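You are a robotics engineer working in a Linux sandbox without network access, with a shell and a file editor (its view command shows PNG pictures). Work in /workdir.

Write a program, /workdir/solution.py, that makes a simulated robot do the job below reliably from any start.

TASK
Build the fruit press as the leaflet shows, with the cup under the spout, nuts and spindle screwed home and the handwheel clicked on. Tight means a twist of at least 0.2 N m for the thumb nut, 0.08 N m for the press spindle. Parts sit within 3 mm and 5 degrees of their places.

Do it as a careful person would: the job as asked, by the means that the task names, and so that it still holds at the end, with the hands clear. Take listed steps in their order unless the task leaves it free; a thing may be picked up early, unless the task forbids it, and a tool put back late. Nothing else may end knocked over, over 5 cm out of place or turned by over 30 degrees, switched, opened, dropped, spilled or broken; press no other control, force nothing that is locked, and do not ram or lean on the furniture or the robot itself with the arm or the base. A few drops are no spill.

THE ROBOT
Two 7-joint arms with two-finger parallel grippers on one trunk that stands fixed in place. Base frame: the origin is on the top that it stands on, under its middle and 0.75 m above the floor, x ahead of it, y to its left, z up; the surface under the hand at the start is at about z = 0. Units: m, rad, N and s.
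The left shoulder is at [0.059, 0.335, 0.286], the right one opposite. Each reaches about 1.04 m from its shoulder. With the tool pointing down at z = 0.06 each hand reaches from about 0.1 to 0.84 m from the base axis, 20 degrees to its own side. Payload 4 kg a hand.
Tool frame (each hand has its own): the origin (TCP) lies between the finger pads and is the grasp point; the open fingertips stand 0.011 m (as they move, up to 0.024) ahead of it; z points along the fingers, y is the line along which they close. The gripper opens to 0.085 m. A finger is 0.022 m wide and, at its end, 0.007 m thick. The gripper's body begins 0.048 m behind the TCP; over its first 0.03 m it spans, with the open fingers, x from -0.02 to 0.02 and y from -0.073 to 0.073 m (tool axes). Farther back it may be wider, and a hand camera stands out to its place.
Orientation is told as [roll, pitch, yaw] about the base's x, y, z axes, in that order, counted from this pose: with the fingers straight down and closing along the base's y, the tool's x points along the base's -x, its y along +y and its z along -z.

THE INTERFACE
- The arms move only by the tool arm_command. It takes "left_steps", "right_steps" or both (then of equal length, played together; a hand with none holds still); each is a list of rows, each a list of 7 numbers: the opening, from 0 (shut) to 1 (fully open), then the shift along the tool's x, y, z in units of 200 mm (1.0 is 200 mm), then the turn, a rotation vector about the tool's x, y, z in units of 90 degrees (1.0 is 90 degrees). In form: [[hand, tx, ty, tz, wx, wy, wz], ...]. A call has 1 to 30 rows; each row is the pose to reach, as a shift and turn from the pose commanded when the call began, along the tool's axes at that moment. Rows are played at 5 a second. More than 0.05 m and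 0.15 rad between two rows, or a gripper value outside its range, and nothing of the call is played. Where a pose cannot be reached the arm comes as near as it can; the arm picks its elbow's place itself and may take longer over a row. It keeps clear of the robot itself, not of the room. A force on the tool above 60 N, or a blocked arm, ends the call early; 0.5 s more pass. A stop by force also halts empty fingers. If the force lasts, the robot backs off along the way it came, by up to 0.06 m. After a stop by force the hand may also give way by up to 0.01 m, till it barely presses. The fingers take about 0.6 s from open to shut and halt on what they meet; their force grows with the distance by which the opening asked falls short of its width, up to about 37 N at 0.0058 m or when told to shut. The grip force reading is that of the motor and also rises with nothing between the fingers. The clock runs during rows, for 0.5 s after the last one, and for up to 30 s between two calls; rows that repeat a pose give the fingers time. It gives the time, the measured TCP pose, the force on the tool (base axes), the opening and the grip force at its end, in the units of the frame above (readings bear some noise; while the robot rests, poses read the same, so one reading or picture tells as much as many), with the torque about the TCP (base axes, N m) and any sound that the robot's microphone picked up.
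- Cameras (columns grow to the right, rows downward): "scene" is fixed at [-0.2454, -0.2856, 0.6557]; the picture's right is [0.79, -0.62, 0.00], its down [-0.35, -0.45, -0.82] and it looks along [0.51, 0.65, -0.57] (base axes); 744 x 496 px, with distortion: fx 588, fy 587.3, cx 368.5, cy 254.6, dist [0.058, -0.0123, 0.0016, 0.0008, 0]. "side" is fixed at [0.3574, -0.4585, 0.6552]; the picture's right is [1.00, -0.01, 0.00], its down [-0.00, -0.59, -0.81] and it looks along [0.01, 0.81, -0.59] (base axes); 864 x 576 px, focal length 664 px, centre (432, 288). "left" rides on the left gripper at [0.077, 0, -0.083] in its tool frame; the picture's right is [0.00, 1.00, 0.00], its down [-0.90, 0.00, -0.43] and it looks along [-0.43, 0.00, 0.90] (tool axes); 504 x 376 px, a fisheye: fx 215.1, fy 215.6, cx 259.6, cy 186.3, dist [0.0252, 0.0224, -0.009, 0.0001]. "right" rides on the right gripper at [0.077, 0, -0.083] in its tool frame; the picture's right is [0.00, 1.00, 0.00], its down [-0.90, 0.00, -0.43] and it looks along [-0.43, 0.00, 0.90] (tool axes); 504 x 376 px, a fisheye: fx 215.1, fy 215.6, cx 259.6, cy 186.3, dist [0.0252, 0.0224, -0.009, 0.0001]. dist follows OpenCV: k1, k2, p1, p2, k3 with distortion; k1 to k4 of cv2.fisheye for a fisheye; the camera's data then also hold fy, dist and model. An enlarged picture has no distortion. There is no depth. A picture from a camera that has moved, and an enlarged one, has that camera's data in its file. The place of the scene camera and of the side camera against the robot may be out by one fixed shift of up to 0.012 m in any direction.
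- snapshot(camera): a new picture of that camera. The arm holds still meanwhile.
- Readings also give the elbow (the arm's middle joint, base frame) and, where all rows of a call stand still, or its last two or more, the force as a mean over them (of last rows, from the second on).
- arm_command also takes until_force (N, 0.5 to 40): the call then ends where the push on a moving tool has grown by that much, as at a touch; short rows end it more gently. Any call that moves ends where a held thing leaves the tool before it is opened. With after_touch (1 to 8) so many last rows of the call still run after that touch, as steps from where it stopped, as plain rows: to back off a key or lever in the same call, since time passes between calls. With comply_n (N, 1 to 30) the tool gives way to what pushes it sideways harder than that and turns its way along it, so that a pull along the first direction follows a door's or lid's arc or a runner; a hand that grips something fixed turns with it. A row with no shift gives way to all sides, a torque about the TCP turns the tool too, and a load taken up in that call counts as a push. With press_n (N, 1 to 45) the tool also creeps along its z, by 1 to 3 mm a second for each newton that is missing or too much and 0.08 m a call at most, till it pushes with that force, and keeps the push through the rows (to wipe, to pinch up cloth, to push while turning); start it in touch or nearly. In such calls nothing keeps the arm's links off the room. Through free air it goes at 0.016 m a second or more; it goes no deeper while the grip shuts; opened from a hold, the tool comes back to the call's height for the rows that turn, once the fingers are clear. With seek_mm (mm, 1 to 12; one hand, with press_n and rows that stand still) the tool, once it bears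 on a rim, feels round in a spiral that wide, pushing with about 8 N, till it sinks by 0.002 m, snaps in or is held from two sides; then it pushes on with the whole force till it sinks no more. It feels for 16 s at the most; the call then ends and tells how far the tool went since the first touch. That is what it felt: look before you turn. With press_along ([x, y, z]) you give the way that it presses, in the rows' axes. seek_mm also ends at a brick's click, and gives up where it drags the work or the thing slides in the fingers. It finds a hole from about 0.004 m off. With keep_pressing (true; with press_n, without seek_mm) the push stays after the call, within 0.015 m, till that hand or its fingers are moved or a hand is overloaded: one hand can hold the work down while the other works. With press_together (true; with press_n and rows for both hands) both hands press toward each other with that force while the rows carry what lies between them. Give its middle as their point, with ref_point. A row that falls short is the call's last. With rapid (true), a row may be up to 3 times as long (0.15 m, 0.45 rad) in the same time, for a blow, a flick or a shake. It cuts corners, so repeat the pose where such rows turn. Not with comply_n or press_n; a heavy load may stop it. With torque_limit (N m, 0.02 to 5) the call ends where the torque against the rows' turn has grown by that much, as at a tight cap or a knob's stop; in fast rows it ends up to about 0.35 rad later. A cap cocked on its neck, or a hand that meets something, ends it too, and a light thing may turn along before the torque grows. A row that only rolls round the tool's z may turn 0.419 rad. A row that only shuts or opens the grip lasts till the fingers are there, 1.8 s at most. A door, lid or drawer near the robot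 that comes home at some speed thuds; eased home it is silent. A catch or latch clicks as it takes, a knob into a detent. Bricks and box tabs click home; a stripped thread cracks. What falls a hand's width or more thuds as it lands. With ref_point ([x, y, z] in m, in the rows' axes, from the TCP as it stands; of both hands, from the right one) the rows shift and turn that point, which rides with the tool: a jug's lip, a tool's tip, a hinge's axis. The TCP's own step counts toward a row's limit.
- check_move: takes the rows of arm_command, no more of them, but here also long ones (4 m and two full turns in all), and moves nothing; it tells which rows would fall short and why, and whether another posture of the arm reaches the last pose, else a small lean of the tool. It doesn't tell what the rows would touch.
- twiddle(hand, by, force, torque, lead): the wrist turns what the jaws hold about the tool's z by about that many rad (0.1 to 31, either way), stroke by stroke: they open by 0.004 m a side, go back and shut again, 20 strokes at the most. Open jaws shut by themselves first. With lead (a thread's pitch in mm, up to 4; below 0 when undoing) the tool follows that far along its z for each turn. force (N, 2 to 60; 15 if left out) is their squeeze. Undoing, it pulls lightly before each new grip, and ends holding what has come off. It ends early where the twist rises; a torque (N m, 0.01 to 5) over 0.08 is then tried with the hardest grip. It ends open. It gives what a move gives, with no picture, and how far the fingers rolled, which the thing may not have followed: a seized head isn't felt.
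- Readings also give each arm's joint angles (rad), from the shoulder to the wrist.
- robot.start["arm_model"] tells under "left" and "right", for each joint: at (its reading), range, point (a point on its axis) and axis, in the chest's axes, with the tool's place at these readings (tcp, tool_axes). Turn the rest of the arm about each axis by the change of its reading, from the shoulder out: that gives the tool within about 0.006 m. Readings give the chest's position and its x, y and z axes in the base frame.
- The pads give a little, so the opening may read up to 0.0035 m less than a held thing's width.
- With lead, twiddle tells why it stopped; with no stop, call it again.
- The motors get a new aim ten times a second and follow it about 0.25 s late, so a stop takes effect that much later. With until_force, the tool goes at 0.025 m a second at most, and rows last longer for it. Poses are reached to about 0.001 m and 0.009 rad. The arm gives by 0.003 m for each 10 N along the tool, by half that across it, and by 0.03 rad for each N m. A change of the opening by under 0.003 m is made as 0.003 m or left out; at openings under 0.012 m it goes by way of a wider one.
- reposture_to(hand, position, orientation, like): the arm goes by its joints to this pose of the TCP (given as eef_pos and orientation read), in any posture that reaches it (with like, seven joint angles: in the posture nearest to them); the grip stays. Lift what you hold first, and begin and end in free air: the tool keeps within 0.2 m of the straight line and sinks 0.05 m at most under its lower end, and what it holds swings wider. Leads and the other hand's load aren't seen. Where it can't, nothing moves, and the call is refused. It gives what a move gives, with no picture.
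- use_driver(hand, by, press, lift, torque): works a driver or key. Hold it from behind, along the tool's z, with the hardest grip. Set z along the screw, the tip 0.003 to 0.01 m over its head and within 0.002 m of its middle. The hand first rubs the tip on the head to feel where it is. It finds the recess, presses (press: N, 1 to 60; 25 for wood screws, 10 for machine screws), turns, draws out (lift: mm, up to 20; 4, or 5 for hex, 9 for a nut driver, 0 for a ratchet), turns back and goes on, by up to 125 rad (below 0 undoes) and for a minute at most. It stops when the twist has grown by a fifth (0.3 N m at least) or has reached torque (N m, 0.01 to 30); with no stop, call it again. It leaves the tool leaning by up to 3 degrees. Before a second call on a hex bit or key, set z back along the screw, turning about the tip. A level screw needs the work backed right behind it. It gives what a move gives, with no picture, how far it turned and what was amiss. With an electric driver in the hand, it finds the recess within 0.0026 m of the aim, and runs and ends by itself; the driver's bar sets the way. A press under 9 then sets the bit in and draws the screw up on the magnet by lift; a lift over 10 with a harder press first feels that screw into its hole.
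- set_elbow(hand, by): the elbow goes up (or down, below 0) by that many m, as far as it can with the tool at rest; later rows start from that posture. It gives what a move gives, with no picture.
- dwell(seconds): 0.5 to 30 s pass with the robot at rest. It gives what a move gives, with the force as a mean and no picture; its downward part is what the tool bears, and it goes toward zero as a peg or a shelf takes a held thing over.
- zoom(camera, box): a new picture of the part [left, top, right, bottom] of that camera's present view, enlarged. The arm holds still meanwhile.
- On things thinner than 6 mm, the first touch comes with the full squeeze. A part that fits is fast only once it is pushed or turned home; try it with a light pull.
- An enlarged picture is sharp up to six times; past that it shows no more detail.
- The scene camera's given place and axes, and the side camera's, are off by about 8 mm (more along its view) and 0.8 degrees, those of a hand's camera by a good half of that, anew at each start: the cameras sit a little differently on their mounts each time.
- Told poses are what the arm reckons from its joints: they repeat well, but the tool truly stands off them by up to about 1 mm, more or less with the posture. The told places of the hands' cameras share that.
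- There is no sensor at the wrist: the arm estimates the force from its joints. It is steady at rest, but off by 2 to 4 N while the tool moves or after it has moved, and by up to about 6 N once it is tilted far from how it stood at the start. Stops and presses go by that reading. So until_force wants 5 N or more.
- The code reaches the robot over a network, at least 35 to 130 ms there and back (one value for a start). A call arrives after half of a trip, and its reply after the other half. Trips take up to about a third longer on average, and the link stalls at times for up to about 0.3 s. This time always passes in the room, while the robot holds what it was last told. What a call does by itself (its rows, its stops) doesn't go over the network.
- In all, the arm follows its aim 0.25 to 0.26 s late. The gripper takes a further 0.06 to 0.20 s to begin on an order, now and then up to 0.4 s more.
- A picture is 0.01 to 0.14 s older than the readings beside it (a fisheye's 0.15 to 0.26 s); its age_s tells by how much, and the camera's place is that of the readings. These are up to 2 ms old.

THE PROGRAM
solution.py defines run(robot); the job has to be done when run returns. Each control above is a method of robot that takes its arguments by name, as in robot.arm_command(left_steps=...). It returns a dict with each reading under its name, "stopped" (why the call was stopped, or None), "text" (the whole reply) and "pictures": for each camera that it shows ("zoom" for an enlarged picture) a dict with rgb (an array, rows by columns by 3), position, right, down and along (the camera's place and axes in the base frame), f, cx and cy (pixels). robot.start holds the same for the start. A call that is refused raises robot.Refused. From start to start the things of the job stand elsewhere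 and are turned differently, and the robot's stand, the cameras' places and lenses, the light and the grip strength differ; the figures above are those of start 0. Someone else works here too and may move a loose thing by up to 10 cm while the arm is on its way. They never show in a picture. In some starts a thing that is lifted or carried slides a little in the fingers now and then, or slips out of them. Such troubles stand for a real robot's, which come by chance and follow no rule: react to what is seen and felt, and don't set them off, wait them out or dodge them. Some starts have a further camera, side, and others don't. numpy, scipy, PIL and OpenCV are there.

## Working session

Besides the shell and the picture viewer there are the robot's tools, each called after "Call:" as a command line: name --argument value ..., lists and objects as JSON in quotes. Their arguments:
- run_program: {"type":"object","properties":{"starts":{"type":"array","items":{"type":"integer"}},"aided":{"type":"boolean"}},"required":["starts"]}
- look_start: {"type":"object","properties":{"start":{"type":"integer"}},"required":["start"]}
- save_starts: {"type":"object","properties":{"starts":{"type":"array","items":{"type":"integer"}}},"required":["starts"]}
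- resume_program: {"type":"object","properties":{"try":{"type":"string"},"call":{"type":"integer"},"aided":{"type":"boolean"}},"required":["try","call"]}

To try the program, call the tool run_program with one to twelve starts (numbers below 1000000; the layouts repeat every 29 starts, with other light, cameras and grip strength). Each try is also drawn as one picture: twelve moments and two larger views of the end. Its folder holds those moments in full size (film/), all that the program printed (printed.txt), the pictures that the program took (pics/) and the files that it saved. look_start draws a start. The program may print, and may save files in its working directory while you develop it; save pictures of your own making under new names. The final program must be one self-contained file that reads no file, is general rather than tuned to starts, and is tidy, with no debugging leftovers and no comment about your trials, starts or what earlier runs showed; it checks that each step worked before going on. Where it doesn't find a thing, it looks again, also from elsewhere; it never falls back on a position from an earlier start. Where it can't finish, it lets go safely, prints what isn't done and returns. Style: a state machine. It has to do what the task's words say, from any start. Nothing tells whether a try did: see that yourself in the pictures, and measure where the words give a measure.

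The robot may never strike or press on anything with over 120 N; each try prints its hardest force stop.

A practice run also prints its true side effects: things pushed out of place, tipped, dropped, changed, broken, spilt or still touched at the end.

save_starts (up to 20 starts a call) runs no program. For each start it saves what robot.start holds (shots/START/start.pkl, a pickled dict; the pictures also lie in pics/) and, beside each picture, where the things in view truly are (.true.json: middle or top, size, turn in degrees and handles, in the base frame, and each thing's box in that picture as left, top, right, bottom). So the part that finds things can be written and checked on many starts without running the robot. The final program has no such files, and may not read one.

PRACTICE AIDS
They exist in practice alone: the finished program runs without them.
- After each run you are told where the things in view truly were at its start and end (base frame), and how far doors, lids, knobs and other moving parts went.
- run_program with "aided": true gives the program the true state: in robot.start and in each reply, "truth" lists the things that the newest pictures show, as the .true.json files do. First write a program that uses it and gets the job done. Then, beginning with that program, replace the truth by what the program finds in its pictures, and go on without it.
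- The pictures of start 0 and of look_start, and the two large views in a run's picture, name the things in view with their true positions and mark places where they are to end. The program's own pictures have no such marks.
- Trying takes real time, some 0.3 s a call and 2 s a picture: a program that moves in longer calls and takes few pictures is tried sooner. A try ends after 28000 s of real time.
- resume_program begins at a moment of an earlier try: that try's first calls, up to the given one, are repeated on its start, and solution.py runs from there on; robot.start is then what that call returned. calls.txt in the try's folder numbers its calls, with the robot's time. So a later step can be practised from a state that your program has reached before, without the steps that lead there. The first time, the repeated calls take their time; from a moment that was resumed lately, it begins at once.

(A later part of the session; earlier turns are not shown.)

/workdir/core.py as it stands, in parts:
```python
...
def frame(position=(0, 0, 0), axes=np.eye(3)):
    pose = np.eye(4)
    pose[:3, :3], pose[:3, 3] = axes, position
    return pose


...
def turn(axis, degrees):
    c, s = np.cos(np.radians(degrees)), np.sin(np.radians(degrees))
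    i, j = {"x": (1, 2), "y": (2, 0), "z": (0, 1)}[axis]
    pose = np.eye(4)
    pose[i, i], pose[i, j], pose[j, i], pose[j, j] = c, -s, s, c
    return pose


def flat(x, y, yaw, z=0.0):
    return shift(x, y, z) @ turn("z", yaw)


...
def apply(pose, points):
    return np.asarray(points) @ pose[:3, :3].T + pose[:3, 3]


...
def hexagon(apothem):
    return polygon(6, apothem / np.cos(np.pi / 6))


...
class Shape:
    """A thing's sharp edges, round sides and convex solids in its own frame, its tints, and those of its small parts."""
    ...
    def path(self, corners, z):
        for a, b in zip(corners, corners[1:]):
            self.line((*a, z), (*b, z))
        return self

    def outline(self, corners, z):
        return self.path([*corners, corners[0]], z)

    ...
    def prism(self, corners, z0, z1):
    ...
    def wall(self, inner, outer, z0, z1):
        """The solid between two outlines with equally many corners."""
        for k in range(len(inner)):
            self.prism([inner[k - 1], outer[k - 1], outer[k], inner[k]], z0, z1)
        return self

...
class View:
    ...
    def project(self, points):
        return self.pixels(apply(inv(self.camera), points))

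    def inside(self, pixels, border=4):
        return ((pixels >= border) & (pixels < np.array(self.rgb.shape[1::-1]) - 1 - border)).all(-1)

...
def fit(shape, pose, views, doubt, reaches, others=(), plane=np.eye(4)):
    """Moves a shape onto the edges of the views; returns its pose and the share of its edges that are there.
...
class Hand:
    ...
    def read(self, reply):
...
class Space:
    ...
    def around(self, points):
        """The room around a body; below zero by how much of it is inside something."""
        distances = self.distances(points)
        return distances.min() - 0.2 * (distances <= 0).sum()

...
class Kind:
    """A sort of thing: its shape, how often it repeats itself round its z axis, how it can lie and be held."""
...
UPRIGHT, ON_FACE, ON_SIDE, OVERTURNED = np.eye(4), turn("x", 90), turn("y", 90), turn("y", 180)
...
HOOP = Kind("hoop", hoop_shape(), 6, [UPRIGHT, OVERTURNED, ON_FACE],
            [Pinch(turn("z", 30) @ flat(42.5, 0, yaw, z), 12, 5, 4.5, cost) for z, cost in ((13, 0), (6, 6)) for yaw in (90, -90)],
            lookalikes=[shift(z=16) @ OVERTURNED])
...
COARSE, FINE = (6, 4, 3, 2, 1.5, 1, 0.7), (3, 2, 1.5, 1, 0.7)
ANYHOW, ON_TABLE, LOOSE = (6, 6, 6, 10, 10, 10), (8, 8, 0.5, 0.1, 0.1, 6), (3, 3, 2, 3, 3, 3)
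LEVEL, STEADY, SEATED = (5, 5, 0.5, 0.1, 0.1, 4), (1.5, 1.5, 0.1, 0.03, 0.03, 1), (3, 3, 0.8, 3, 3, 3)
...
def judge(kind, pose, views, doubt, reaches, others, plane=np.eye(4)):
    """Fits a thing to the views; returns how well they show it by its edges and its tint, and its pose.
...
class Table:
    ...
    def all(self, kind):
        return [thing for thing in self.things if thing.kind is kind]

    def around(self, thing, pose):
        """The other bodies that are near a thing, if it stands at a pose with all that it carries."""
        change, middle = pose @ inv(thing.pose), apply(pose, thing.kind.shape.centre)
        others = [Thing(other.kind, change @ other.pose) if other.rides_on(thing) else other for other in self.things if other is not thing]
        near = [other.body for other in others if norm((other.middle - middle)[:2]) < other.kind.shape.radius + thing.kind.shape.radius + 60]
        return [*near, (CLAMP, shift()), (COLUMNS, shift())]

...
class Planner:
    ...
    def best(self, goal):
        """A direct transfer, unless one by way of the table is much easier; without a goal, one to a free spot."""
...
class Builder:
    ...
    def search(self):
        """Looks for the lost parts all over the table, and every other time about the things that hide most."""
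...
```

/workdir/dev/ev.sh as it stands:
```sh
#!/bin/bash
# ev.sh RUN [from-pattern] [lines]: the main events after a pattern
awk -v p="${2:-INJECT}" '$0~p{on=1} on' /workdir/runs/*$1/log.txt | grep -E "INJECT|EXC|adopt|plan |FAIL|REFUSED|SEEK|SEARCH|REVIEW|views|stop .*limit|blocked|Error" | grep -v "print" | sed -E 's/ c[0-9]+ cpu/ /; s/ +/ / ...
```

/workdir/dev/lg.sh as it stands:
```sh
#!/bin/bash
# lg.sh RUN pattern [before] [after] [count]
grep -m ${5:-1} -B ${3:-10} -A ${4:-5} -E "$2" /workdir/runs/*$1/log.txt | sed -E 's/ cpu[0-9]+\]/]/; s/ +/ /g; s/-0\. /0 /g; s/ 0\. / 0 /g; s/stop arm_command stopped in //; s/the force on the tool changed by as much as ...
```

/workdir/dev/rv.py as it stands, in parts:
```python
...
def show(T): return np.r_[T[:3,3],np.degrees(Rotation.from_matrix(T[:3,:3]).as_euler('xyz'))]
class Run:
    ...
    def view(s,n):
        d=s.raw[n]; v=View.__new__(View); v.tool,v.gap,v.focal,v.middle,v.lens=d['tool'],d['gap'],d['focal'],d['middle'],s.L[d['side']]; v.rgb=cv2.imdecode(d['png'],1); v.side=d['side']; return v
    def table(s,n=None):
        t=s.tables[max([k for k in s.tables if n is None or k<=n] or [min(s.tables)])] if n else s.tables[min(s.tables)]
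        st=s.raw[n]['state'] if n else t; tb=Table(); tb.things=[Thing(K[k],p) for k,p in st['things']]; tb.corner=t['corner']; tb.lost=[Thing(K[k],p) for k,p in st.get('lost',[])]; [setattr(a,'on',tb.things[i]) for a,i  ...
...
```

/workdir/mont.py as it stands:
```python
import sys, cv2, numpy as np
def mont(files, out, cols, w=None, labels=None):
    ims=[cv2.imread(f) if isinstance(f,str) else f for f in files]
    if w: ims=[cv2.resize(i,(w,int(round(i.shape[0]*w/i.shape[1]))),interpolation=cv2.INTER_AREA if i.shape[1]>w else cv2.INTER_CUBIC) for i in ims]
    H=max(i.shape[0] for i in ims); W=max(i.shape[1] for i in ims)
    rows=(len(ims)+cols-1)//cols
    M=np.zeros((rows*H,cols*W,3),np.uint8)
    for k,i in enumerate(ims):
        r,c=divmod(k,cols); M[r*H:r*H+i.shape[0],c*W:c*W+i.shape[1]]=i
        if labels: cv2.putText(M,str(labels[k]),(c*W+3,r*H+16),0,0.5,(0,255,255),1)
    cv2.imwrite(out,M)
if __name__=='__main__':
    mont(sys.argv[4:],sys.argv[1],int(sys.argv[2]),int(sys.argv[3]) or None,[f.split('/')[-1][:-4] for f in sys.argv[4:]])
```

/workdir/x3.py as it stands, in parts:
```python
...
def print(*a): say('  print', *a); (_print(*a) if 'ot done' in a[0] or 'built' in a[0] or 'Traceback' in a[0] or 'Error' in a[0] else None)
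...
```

View /workdir/tmp/m.png

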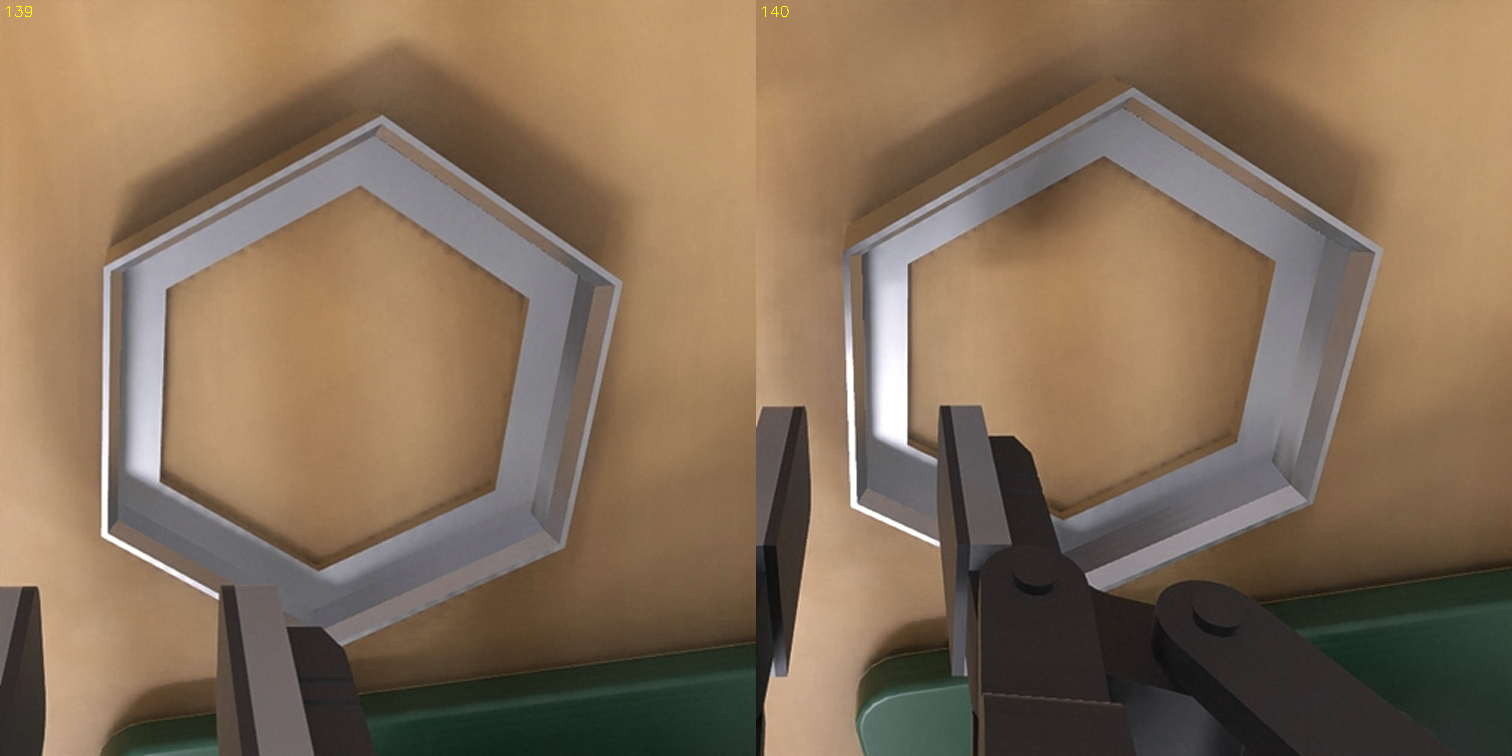

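```bash
cd /workdir; export OMP_NUM_THREADS=1 OPENCV_FOR_THREADS_NUM=1; cat > tmp/t2.py <<'E'
import sys; sys.path.insert(0,'/workdir/dev')
from rv import *
R=Run('038_start99')
def truth(n):
    for o in R.raw[n].get('truth') or []:
        if 'hoop' in o['name']: return o
for n in range(130,146): print(n,truth(n))
t=truth(139)
P=flat(1000*t['centre'][0],1000*t['centre'][1],t['yaw']+30,16)@OVERTURNED
rim=Shape().outline(hexagon(48.5),0).outline(hexagon(48.5),16).prism(hexagon(48.5),0,16)
views=[R.view(n) for n in (136,137,138,139,140)]
for yaw in (0,30):
    p,s=fit(rim,P@turn('z',yaw),views,ON_TABLE,COARSE); print(yaw,s,show(p))
    if yaw==0 or s>best[0]: best=(s,p)
P=best[1]
A=np.arange(34,50.1,.25); Z=np.arange(-1,17.1,.25)
H=np.zeros((len(Z),len(A)))
for v in views:
    g=cv2.GaussianBlur(np.float32(v.levels),(0,0),.7); mag=np.sqrt((cv2.Sobel(g,cv2.CV_32F,1,0)**2+cv2.Sobel(g,cv2.CV_32F,0,1)**2).sum(-1)); mag=np.minimum(mag,60)
    for i,z in enumerate(Z):
        for j,a in enumerate(A):
            pts=np.concatenate([apply(P@turn('z',30+60*k),np.c_[np.full(9,a),np.linspace(-15,15,9),np.full(9,z)]) for k in range(6)])
            px=np.float32(v.project(pts)); ok=v.inside(px)
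            H[i,j]+=cv2.remap(mag,px[ok][None],None,cv2.INTER_LINEAR).mean()
mx=ndimage.maximum_filter(H,5)
for i,j in np.argwhere(H==mx): print(A[j],Z[i],round(H[i,j]))
cv2.imwrite('/workdir/tmp/m.png',cv2.resize(np.uint8(255*(H-H.min())/np.ptp(H)),None,fx=9,fy=9,interpolation=cv2.INTER_NEAREST))
E
python3 tmp/t2.py
```

```text
130 {'name': 'basket hoop', 'centre': [0.322, 0.154, 0.016], 'size': [0.097, 0.112, 0.016], 'yaw': -132.0, 'tilt': 171, 'foot_top_z': [-0.003, 0.035]}
131 {'name': 'basket hoop', 'centre': [0.322, 0.154, 0.016], 'size': [0.097, 0.112, 0.016], 'yaw': -132.0, 'tilt': 171, 'foot_top_z': [-0.003, 0.035]}
132 {'name': 'basket hoop', 'centre': [0.322, 0.154, 0.016], 'size': [0.097, 0.112, 0.016], 'yaw': -132.0, 'tilt': 171, 'foot_top_z': [-0.003, 0.035]}
133 {'name': 'basket hoop', 'centre': [0.322, 0.154, 0.016], 'size': [0.097, 0.112, 0.016], 'yaw': -132.0, 'tilt': 171, 'foot_top_z': [-0.003, 0.035]}
134 {'name': 'basket hoop', 'centre': [0.322, 0.154, 0.016], 'size': [0.097, 0.112, 0.016], 'yaw': -132.0, 'tilt': 171, 'foot_top_z': [-0.003, 0.035]}
135 {'name': 'basket hoop', 'centre': [0.322, 0.154, 0.016], 'size': [0.097, 0.112, 0.016], 'yaw': -132.0, 'tilt': 171, 'foot_top_z': [-0.003, 0.035]}
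136 {'name': 'basket hoop', 'centre': [0.319, 0.191, 0.008], 'size': [0.097, 0.112, 0.016], 'yaw': -134.0, 'tilt': 180, 'foot_top_z': [0.0, 0.016]}
137 {'name': 'basket hoop', 'centre': [0.319, 0.191, 0.008], 'size': [0.097, 0.112, 0.016], 'yaw': -134.0, 'tilt': 180, 'foot_top_z': [0.0, 0.016]}
138 {'name': 'basket hoop', 'centre': [0.319, 0.191, 0.008], 'size': [0.097, 0.112, 0.016], 'yaw': -134.0, 'tilt': 180, 'foot_top_z': [0.0, 0.016]}
139 {'name': 'basket hoop', 'centre': [0.319, 0.191, 0.008], 'size': [0.097, 0.112, 0.016], 'yaw': -134.0, 'tilt': 180, 'foot_top_z': [0.0, 0.016]}
140 {'name': 'basket hoop', 'centre': [0.319, 0.191, 0.008], 'size': [0.097, 0.112, 0.016], 'yaw': -134.0, 'tilt': 180, 'foot_top_z': [0.0, 0.016]}
141 None
142 None
143 None
144 None
145 None
0 0.9112081513828238 [ 318.59  191.4    15.75 -179.98   -0.04   75.63]
30 0.5056818181818182 [319.41 191.    15.96 180.    -0.    48.5 ]
39.5 -1.0 183
40.75 -1.0 192
42.5 -1.0 181
47.0 -0.75 269
48.5 -0.25 289
40.25 1.0 180
38.75 1.5 188
36.75 3.25 214
45.0 3.5 247
41.5 3.75 165
38.25 5.5 203
41.0 5.5 167
45.0 6.25 226
47.0 6.25 247
38.0 6.5 202
48.75 7.25 219
47.25 8.75 240
49.25 10.25 221
36.25 12.5 294
45.0 12.75 237
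48.75 12.75 235
43.25 15.0 221
35.5 16.0 272
48.25 16.0 206
44.25 16.75 224
45.25 17.0 229
```

View /workdir/tmp/m.png

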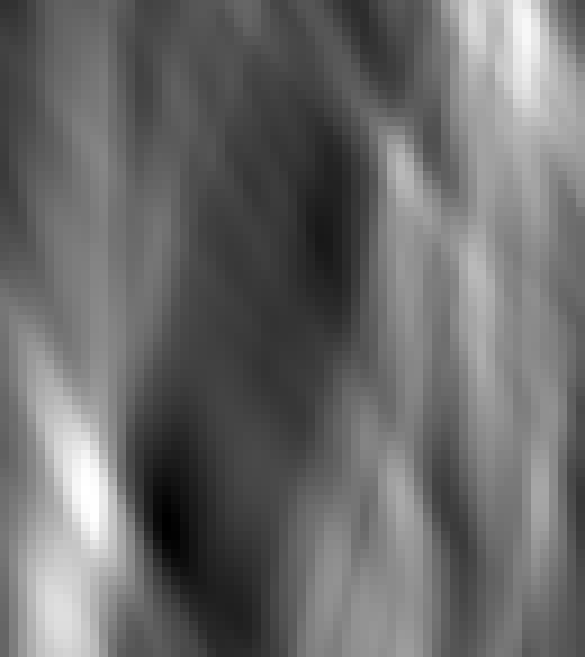

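```bash
cd /workdir; export OMP_NUM_THREADS=1 OPENCV_FOR_THREADS_NUM=1; cat > tmp/t3.py <<'E'
import sys,re; sys.path.insert(0,'/workdir/dev')
from rv import *
def hs(edges):
    s=Shape().wall(hexagon(45), hexagon(48.5), 0, 16).wall(hexagon(36.4), hexagon(45), 13, 16)
    for a,z in edges: s.outline(hexagon(a),z)
    return s
S=dict(old=HOOP.shape, full=hs(((48.5,16),(36.4,16),(36.4,13),(45,13),(45,4),(48.5,0))), lean=hs(((48.5,16),(36.4,16),(36.4,13),(45,4),(48.5,0))), rim=hs(((48.5,16),(36.4,16),(36.4,13),(45,4),(47.2,0),(48.5,0))))
res={k:[] for k in S}
for d in sorted(glob.glob('/workdir/runs/036_*'))[:8]+['/workdir/runs/038_start99','/workdir/runs/038_start95']:
    R=Run(d)
    for l in open(d+'/log.txt'):
        m=re.search(r' v(\d+) (measure|held|base) hoop OK ([\d.]+).*-> \[(.*)\]',l)
        if not m: continue
        n=int(m[1]); p=np.array(m[4].split(),float); P=frame(p[:3],Rotation.from_euler('xyz',p[3:],degrees=True).as_matrix())
        if '038_start99' in d and n>=139: P=P@HOOP.lookalikes[0] if P[2,2]>0 else P
        if '038_start99' in d and n>165: continue
        tb=R.table(n); hh=tb.all(HOOP)
        if not hh: continue
        v=R.view(n); o=tb.around(hh[0],P); row=[]
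        for k,s in S.items():
            K_=Kind('hoop',s,6,[UPRIGHT])
            a,pa=judge(K_,P,[v],LOOSE,COARSE,o); b,_=judge(K_,P@HOOP.lookalikes[0],[v],LEVEL,COARSE,o)
            row.append('%.2f/%.2f'%(a,b)); res[k].append((m[2]+('-over' if P[2,2]<0 else ''),a,b,*(pa[:3,3]-P[:3,3])))
        if '038' in d: print(d[-6:],n,m[2],'over' if P[2,2]<0 else '',*row)
for w in ('measure','held','base','measure-over'):
    for k in S:
        x=np.array([r[1:] for r in res[k] if r[0]==w]); print(w,k,len(x),'mean',x.mean(0),'min',x[:,0].min().round(2),'minmargin',(x[:,0]-x[:,1]).min().round(2),'sd',x[:,2:].std(0))
E
python3 tmp/t3.py
```

```text
tart99 127 measure  1.00/0.52 0.79/0.46 0.87/0.53 0.87/0.42
tart99 128 measure  0.99/0.56 0.82/0.48 0.90/0.50 0.90/0.42
tart99 129 held  1.00/0.49 0.75/0.47 0.86/0.50 0.86/0.42
tart99 133 measure over 0.75/0.81 0.89/0.76 0.91/0.71 0.91/0.71
tart99 134 measure over 0.72/0.56 0.89/0.56 0.91/0.52 0.89/0.52
tart99 135 measure over 0.57/0.50 0.93/0.52 0.93/0.50 0.92/0.50
tart99 139 measure over 0.75/0.76 0.81/0.76 0.83/0.72 0.82/0.72
tart99 140 measure over 0.67/0.76 0.83/0.74 0.88/0.72 0.89/0.72
tart99 144 measure over 0.74/0.80 0.86/0.80 0.87/0.77 0.88/0.77
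tart99 145 measure over 0.64/0.75 0.87/0.78 0.89/0.74 0.90/0.74
tart99 149 measure over 0.60/0.78 0.80/0.73 0.82/0.70 0.85/0.70
tart99 150 measure over 0.61/0.68 0.82/0.73 0.84/0.68 0.86/0.68
tart99 154 measure over 0.62/0.83 0.82/0.77 0.84/0.74 0.86/0.74
tart99 155 measure over 0.60/0.82 0.82/0.82 0.84/0.81 0.86/0.81
tart99 159 measure over 0.71/0.77 0.84/0.78 0.84/0.74 0.85/0.74
tart99 160 measure over 0.66/0.76 0.83/0.74 0.88/0.71 0.88/0.71
tart99 164 measure over 0.71/0.79 0.86/0.78 0.86/0.76 0.87/0.76
tart99 165 measure over 0.70/0.74 0.87/0.78 0.90/0.74 0.90/0.74
tart95 131 measure  1.00/0.59 0.81/0.54 0.89/0.63 0.89/0.53
tart95 132 measure  1.00/0.59 0.75/0.47 0.83/0.48 0.83/0.42
tart95 133 held  1.00/0.52 0.80/0.42 0.88/0.43 0.88/0.34
measure old 30 mean [ 0.99  0.54 -0.03 -0.1  -0.29] min 0.9 minmargin 0.39 sd [0.1  0.12 0.24]
measure full 30 mean [ 0.78  0.5  -0.04 -0.09 -0.26] min 0.68 minmargin 0.18 sd [0.1  0.12 0.24]
measure lean 30 mean [ 0.88  0.57 -0.04 -0.09 -0.26] min 0.83 minmargin 0.18 sd [0.1  0.12 0.24]
measure rim 30 mean [ 0.88  0.46 -0.04 -0.09 -0.26] min 0.83 minmargin 0.34 sd [0.1  0.12 0.24]
held old 26 mean [ 0.99  0.5   0.   -0.02 -0.06] min 0.97 minmargin 0.38 sd [0.04 0.09 0.09]
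held full 26 mean [ 0.75  0.41 -0.01 -0.05 -0.06] min 0.7 minmargin 0.28 sd [0.07 0.07 0.07]
held lean 26 mean [ 0.87  0.44 -0.   -0.06 -0.06] min 0.83 minmargin 0.35 sd [0.07 0.07 0.07]
held rim 26 mean [ 0.87  0.36 -0.   -0.06 -0.06] min 0.83 minmargin 0.44 sd [0.07 0.07 0.07]
base old 16 mean [ 0.94  0.5  -0.05 -0.   -0.38] min 0.82 minmargin 0.26 sd [0.07 0.09 0.2 ]
base full 16 mean [ 0.75  0.49 -0.05 -0.   -0.36] min 0.63 minmargin 0.18 sd [0.06 0.1  0.21]
base lean 16 mean [ 0.92  0.55 -0.05 -0.01 -0.36] min 0.81 minmargin 0.15 sd [0.06 0.09 0.21]
base rim 16 mean [ 0.92  0.43 -0.05 -0.01 -0.36] min 0.81 minmargin 0.32 sd [0.06 0.09 0.21]
measure-over old 15 mean [0.67 0.74 0.24 0.03 0.14] min 0.57 minmargin -0.22 sd [0.4  0.23 0.42]
measure-over full 15 mean [0.85 0.74 0.07 0.01 0.55] min 0.8 minmargin -0.0 sd [0.14 0.15 0.64]
measure-over lean 15 mean [0.87 0.71 0.06 0.01 0.49] min 0.82 minmargin 0.03 sd [0.13 0.14 0.64]
measure-over rim 15 mean [0.88 0.71 0.06 0.01 0.45] min 0.82 minmargin 0.05 sd [0.14 0.14 0.67]
```

```bash
cd /workdir; bash dev/ev.sh 038_start95 "INJECT hoop" 22; echo; bash dev/ev.sh 038_start103 "INJECT spindle" 60
```

```text
[748 131] INJECT hoop 0.73 [ 480 316 253 0 0 -152]
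[751 131] EXC Slipped injected
[753 131] REVIEW hoop left [480 316 25 ]
[776 132] views [134, 135, 136]
[776 163] adopt True hoop 0.69 [490 326 25 177 9 32] next ['0.69', '0.68']
[776 199] EXC Setback no hand can take the hoop to its place
[776 199] REVIEW hoop left [489 325 25 ]
[835 200] views [137, 138, 139]
[835 242] plan hoop hoop right cost 75 w 12 lean 27 59 RELAY [ 490 326 25 -170 -2 152] [192 71 48 -90 0 45 ]
[874 242] EXC Setback the hand has no room where it is to go
[874 242] REVIEW hoop right [489 325 25 ]
[898 244] views [140, 141, 142]
[898 281] plan hoop hoop left cost 76 w 12 lean 27 59 RELAY [ 490 326 25 -170 -2 152] [217 324 48 -90 -60 180 ]
[930 281] EXC Setback the hand has no room where it is to go
[930 281] REVIEW hoop left [489 325 25 ]
[961 282] views [143, 144, 145]
[961 326] plan hoop hoop right cost 79 w 12 lean 27 59 RELAY [ 490 326 25 -170 -2 152] [192 71 48 -90 0 45 ]
[993 327] EXC Setback the hand has no room where it is to go
[993 327] REVIEW hoop right [489 325 25 ]
[1022 328] views [146, 147, 148]
[1022 364] plan hoop hoop left cost 80 w 12 lean 27 59 RELAY [ 490 326 25 -170 -2 152] [217 324 48 -90 -60 180 ]
[1054 364] EXC Setback the hand has no room where it is to go

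[1402 168] INJECT spindle 0.40 [458 -54 323 -65 -42 109]
[1406 168] EXC Slipped injected
[1406 168] REVIEW spindle left [437 -69 90 ]
[1435 170] views [228, 229, 230]
[1435 192] adopt True spindle 0.81 [513 -11 -0 0 69 77] next ['0.47', '0.46']
[1435 207] EXC Setback no hand can take the spindle to its place
[1435 207] REVIEW spindle right [519 13 25 ]
[1499 208] views [231, 232, 233]
[1499 221] EXC Setback no hand can take the spindle to its place
[1499 221] REVIEW spindle left [519 13 25 ]
[1542 222] views [234, 235, 236]
[1542 242] plan spindle spindle left cost 38 w 54 lean 21 24 RELAY [513 -11 -0 66 -28 178 ] [214 -50 14 90 -60 180 ]
[1567 242] EXC Setback the hand touched something on its way
[1569 242] REVIEW spindle left [517 13 25 ]
[1603 244] views [238, 239, 240]
[1603 261] plan spindle spindle right cost 39 w 54 lean 21 12 RELAY [510 -11 -0 69 14 160] [ 232 -42 14 90 0 -135 ]
[1646 262] EXC Setback the fingers met something on their way round the spindle
[1648 262] REVIEW spindle right [516 14 25 ]
[1687 264] views [243, 244, 245]
[1687 281] plan spindle spindle left cost 43 w 54 lean 25 15 RELAY [509 -10 -0 -34 64 37] [232 -42 14 -90 45 45.]
[1742 282] EXC Setback the fingers did not close on the spindle
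[1744 282] REVIEW spindle left [520 14 25 ]
[1766 284] views [248, 249, 250]
[1766 315] plan spindle spindle right cost 40 w 54 lean 25 0 RELAY [513 -10 -0 -34 64 37] [274 184 14 -90 60 180 ]
[1816 337] plan spindle spindle left cost 48 w 54 lean 23 18 RELAY [ 537 60 23 -126 54 130 ] [192 53 14 -45 90 0 ]
[1861 360] plan spindle spindle left cost 40 w 54 lean 21 24 RELAY [519 1 -0 66 -28 174] [183 38 14 90 -60 135 ]
[1908 377] EXC Setback no hand can take the spindle to its place
[1926 377] REVIEW spindle left [516 23 90 ]
[1953 379] views [255, 256, 257]
[1953 381] v257 many nut FAIL 0.26 -> [422 -59 182 0 -0 -88]
[1953 382] v257 many yoke FAIL 0.39 -> [421 24 165 -4 0 -90]
[1953 383] v257 many hoop FAIL 0.40 -> [429 29 118 -2 3 178]
[1953 385] EXC Setback no hand can take the yoke to its place
[1953 385] REVIEW yoke left [419 20 90 ]
[1990 387] views [258, 259, 260]
[1990 390] v260 many nut FAIL 0.25 -> [423 -60 182 0 0 -88]
[1990 391] v260 many hoop FAIL 0.39 -> [426 27 115 -2 -0 179]
[1990 393] v260 many stave FAIL 0.27 -> [ 428 66 63 -3 0 -179]
[1990 394] v260 many stave FAIL 0.16 -> [458 48 63 0 1 123]
[1990 395] v260 many stave FAIL 0.18 -> [ 397 39 64 3 0 -121]
[1990 396] v260 many stave FAIL 0.26 -> [464 6 66 -4 0 59]
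[1990 397] v260 many stave FAIL 0.19 -> [397 9 66 6 1 -59 ]
[1990 398] v260 many stave FAIL 0.16 -> [427 -14 65 -3 -2 0]
[1990 399] v260 many pan FAIL 0.52 -> [ 426 25 58 -0 -0 -178]
[1990 425] adopt False hoop 0.39 [565 -62 111 16 57 6] next ['0.37', '0.36']
[1990 445] adopt False stave 0.15 [459 49 62 -1 1 119] next ['0.07', '0.05']
[1990 462] adopt False stave 0.07 [ 242 -134 8 44 25 112] next ['0.05', '-0.01']
[1990 478] adopt False stave 0.17 [461 8 65 -2 0 59] next ['0.07', '0.05']
[1990 492] adopt False stave 0.07 [ 242 -134 8 44 25 112] next ['0.05', '-0.01']
[1990 506] adopt False stave 0.07 [ 242 -134 8 44 25 112] next ['0.05', '-0.01']
[1990 506] SEARCH yoke left 
[2054 521] adopt False hoop 0.37 [ 338 -166 48 90 0 81] next ['0.37', '0.30']
[2054 527] adopt True stave 0.67 [ 32 -288 0 0 0 44] next ['0.56', '0.53']
[2054 534] adopt False stave 0.38 [ 69 -272 0 0 0 127] next ['0.37', '0.33']
[2054 540] adopt False stave 0.38 [ 69 -272 0 0 0 127] next ['0.37', '0.33']
[2054 547] adopt False stave 0.38 [ 69 -272 0 0 0 127] next ['0.37', '0.33']
[2054 553] adopt False stave 0.38 [ 69 -272 0 0 0 127] next ['0.37', '0.33']
[2054 553] SEARCH yoke right 
[2054 553] REVIEW yoke right [396 24 90 ]
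[2110 555] views [291, 292, 293]
```

```bash
cd /workdir; export OMP_NUM_THREADS=1 OPENCV_FOR_THREADS_NUM=1; python3 - <<'E'
s=open('tmp/t3.py').read()
a=s.index('S=dict('); b=s.index('\nres=')
s=s[:a]+"S=dict(rim=hs(((48.5,16),(36.4,16),(36.4,13),(45,4),(47.2,0),(48.5,0))), no13=hs(((48.5,16),(36.4,16),(45,4),(47.2,0),(48.5,0))), no4=hs(((48.5,16),(36.4,16),(36.4,13),(47.2,0),(48.5,0))), r47=hs(((48.5,16),(36.4,16),(36.3,13),(45,3.6),(47,0),(48.5,0))))"+s[b:]
s=s.replace("if '038' in d: print","if 0: print")
open('tmp/t3.py','w').write(s)
E
python3 tmp/t3.py; python3 dev/rv.py 038_start103 255 256 257 258 259 260
```

```text
measure rim 30 mean [ 0.88  0.46 -0.04 -0.09 -0.26] min 0.83 minmargin 0.34 sd [0.1  0.12 0.24]
measure no13 30 mean [ 0.86  0.46 -0.03 -0.08 -0.23] min 0.8 minmargin 0.34 sd [0.09 0.12 0.25]
measure no4 30 mean [ 0.98  0.56 -0.04 -0.1  -0.26] min 0.89 minmargin 0.34 sd [0.1  0.12 0.24]
measure r47 30 mean [ 0.88  0.42 -0.03 -0.09 -0.22] min 0.84 minmargin 0.4 sd [0.1  0.12 0.24]
held rim 26 mean [ 0.87  0.36 -0.   -0.06 -0.06] min 0.83 minmargin 0.44 sd [0.07 0.07 0.07]
held no13 26 mean [ 0.85  0.39 -0.   -0.03 -0.06] min 0.79 minmargin 0.39 sd [0.06 0.07 0.08]
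held no4 26 mean [ 0.99  0.44 -0.   -0.05 -0.06] min 0.98 minmargin 0.44 sd [0.07 0.08 0.08]
held r47 26 mean [ 0.87  0.35 -0.01 -0.05 -0.04] min 0.8 minmargin 0.42 sd [0.07 0.07 0.07]
base rim 16 mean [ 0.92  0.43 -0.05 -0.01 -0.36] min 0.81 minmargin 0.32 sd [0.06 0.09 0.21]
base no13 16 mean [ 0.92  0.44 -0.05 -0.   -0.37] min 0.82 minmargin 0.32 sd [0.06 0.09 0.21]
base no4 16 mean [ 0.94  0.54 -0.05 -0.   -0.36] min 0.83 minmargin 0.29 sd [0.06 0.1  0.21]
base r47 16 mean [ 0.92  0.41 -0.05 -0.   -0.36] min 0.81 minmargin 0.41 sd [0.06 0.09 0.21]
measure-over rim 15 mean [0.88 0.71 0.06 0.01 0.45] min 0.82 minmargin 0.05 sd [0.14 0.14 0.67]
measure-over no13 15 mean [ 0.87  0.75  0.05 -0.    0.43] min 0.81 minmargin 0.01 sd [0.13 0.14 0.67]
measure-over no4 15 mean [0.87 0.68 0.05 0.01 0.41] min 0.8 minmargin 0.05 sd [0.14 0.14 0.68]
measure-over r47 15 mean [0.88 0.7  0.1  0.03 0.56] min 0.83 minmargin 0.06 sd [0.16 0.16 0.63]
```

View /workdir/tmp/m.png

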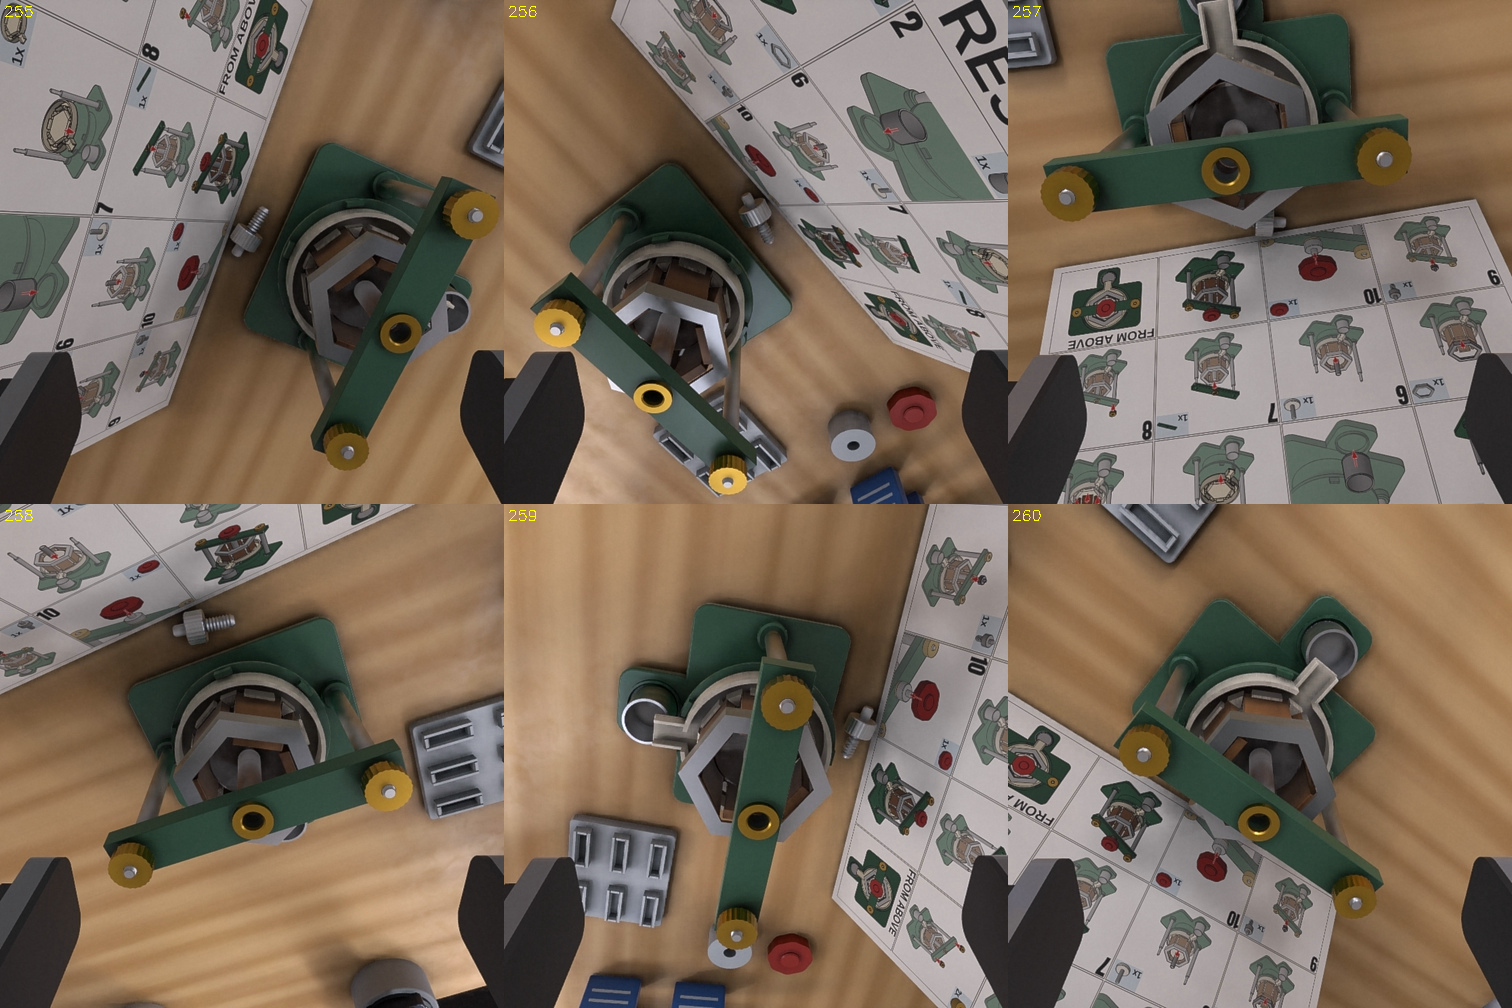

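```bash
cd /workdir; bash dev/lg.sh 038_start103 "touched something" 6 1; bash dev/lg.sh 038_start103 "met something on their way round the spindle" 7 1;  bash dev/lg.sh 038_start103 "did not close on the spindle" 7 1; python3 dev/rv.py 038_start103 237 241 242 246 247 251; grep -h "plan .* w 54" runs/*/log.txt | wc -l; grep -l "plan .* w 54" runs/*/log.txt
```

```text
[1542 c779] CHOOSE spindle left 
[1542 c779] plan spindle spindle left cost 38.2 w 54 lean 21 24 RELAY [513.2 -11.4 -0.4 66.8 -28. 178. ] [214.4 -50.4 14. 90. -60. 180. ]
[1542 c779] APPROACH spindle left 
[1565 c782] v237 measure spindle OK 0.91 (0.91 0.70 of 1) d [ 2. -0.8 -0.6 -0.3 -0.5 -0.2] -> [510.9 -11.6 -0.4 66.8 -28. 177.4]
[1565 c782] GRIP spindle left 
[1567 c783] row 5 (left hand): TOUCH None
[1567 c783] EXC Setback the hand touched something on its way
[1567 c783] print grip: the hand touched something on its way
[1603 c794] CHOOSE spindle left 
[1603 c794] plan spindle spindle right cost 39.4 w 54 lean 21 12 RELAY [510.9 -11.6 -0.4 69. 14. 160.7] [ 232.5 -42.5 14. 90. 0 -135. ]
[1603 c794] APPROACH spindle left 
[1631 c799] v241 measure spindle OK 0.90 (0.90 0.72 of 1) d [ 0.3 0.3 -0.3 0 -0.1 0 ] -> [510.5 -11.9 -0.4 69. 14. 160.6]
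[1631 c799] GRIP spindle right 
[1639 c805] v242 measure spindle OK 0.87 d [ 1. 0 1. 0.1 -0.3 -0.1] -> [509.8 -10.6 -0.3 69. 14. 160.3]
[1646 c811] row 4 (right hand): TOUCH None
[1646 c811] EXC Setback the fingers met something on their way round the spindle
[1646 c811] print grip: the fingers met something on their way round the spindle
[1687 c823] v245 many spindle OK 0.89 d [-3.3 3.4 -0.6 1.2 0.7 0 ] -> [511.5 -13.1 3.4 70.3 14.3 161. ]
[1687 c823] CHOOSE spindle left 
[1687 c823] plan spindle spindle left cost 43.9 w 54 lean 25 15 RELAY [509.8 -10.6 -0.3 -34.9 64.9 37.9] [232. -42. 14. -90. 45. 45.]
[1687 c823] APPROACH spindle left 
[1722 c828] v246 measure spindle OK 0.89 (0.89 0.77 of 1) d [ 1.1 -3.4 0.5 -0.7 -0.2 0.3] -> [513.3 -11. -0.3 -34.9 64.9 38.7]
[1722 c828] GRIP spindle left 
[1730 c834] v247 measure spindle OK 0.93 d [ 0.2 -0.1 0.6 0.8 0.2 -0.3] -> [513.7 -10.5 -0.3 -34.9 64.9 37.8]
[1742 c842] EXC Setback the fingers did not close on the spindle
[1742 c842] print grip: the fingers did not close on the spindle
15
runs/027_start9/log.txt
runs/031_start3/log.txt
runs/032_start32/log.txt
runs/032_start38/log.txt
runs/036_start61/log.txt
runs/036_start77/log.txt
runs/037_start3/log.txt
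runs/037_start9/log.txt
runs/038_start103/log.txt
runs/038_start106/log.txt
```

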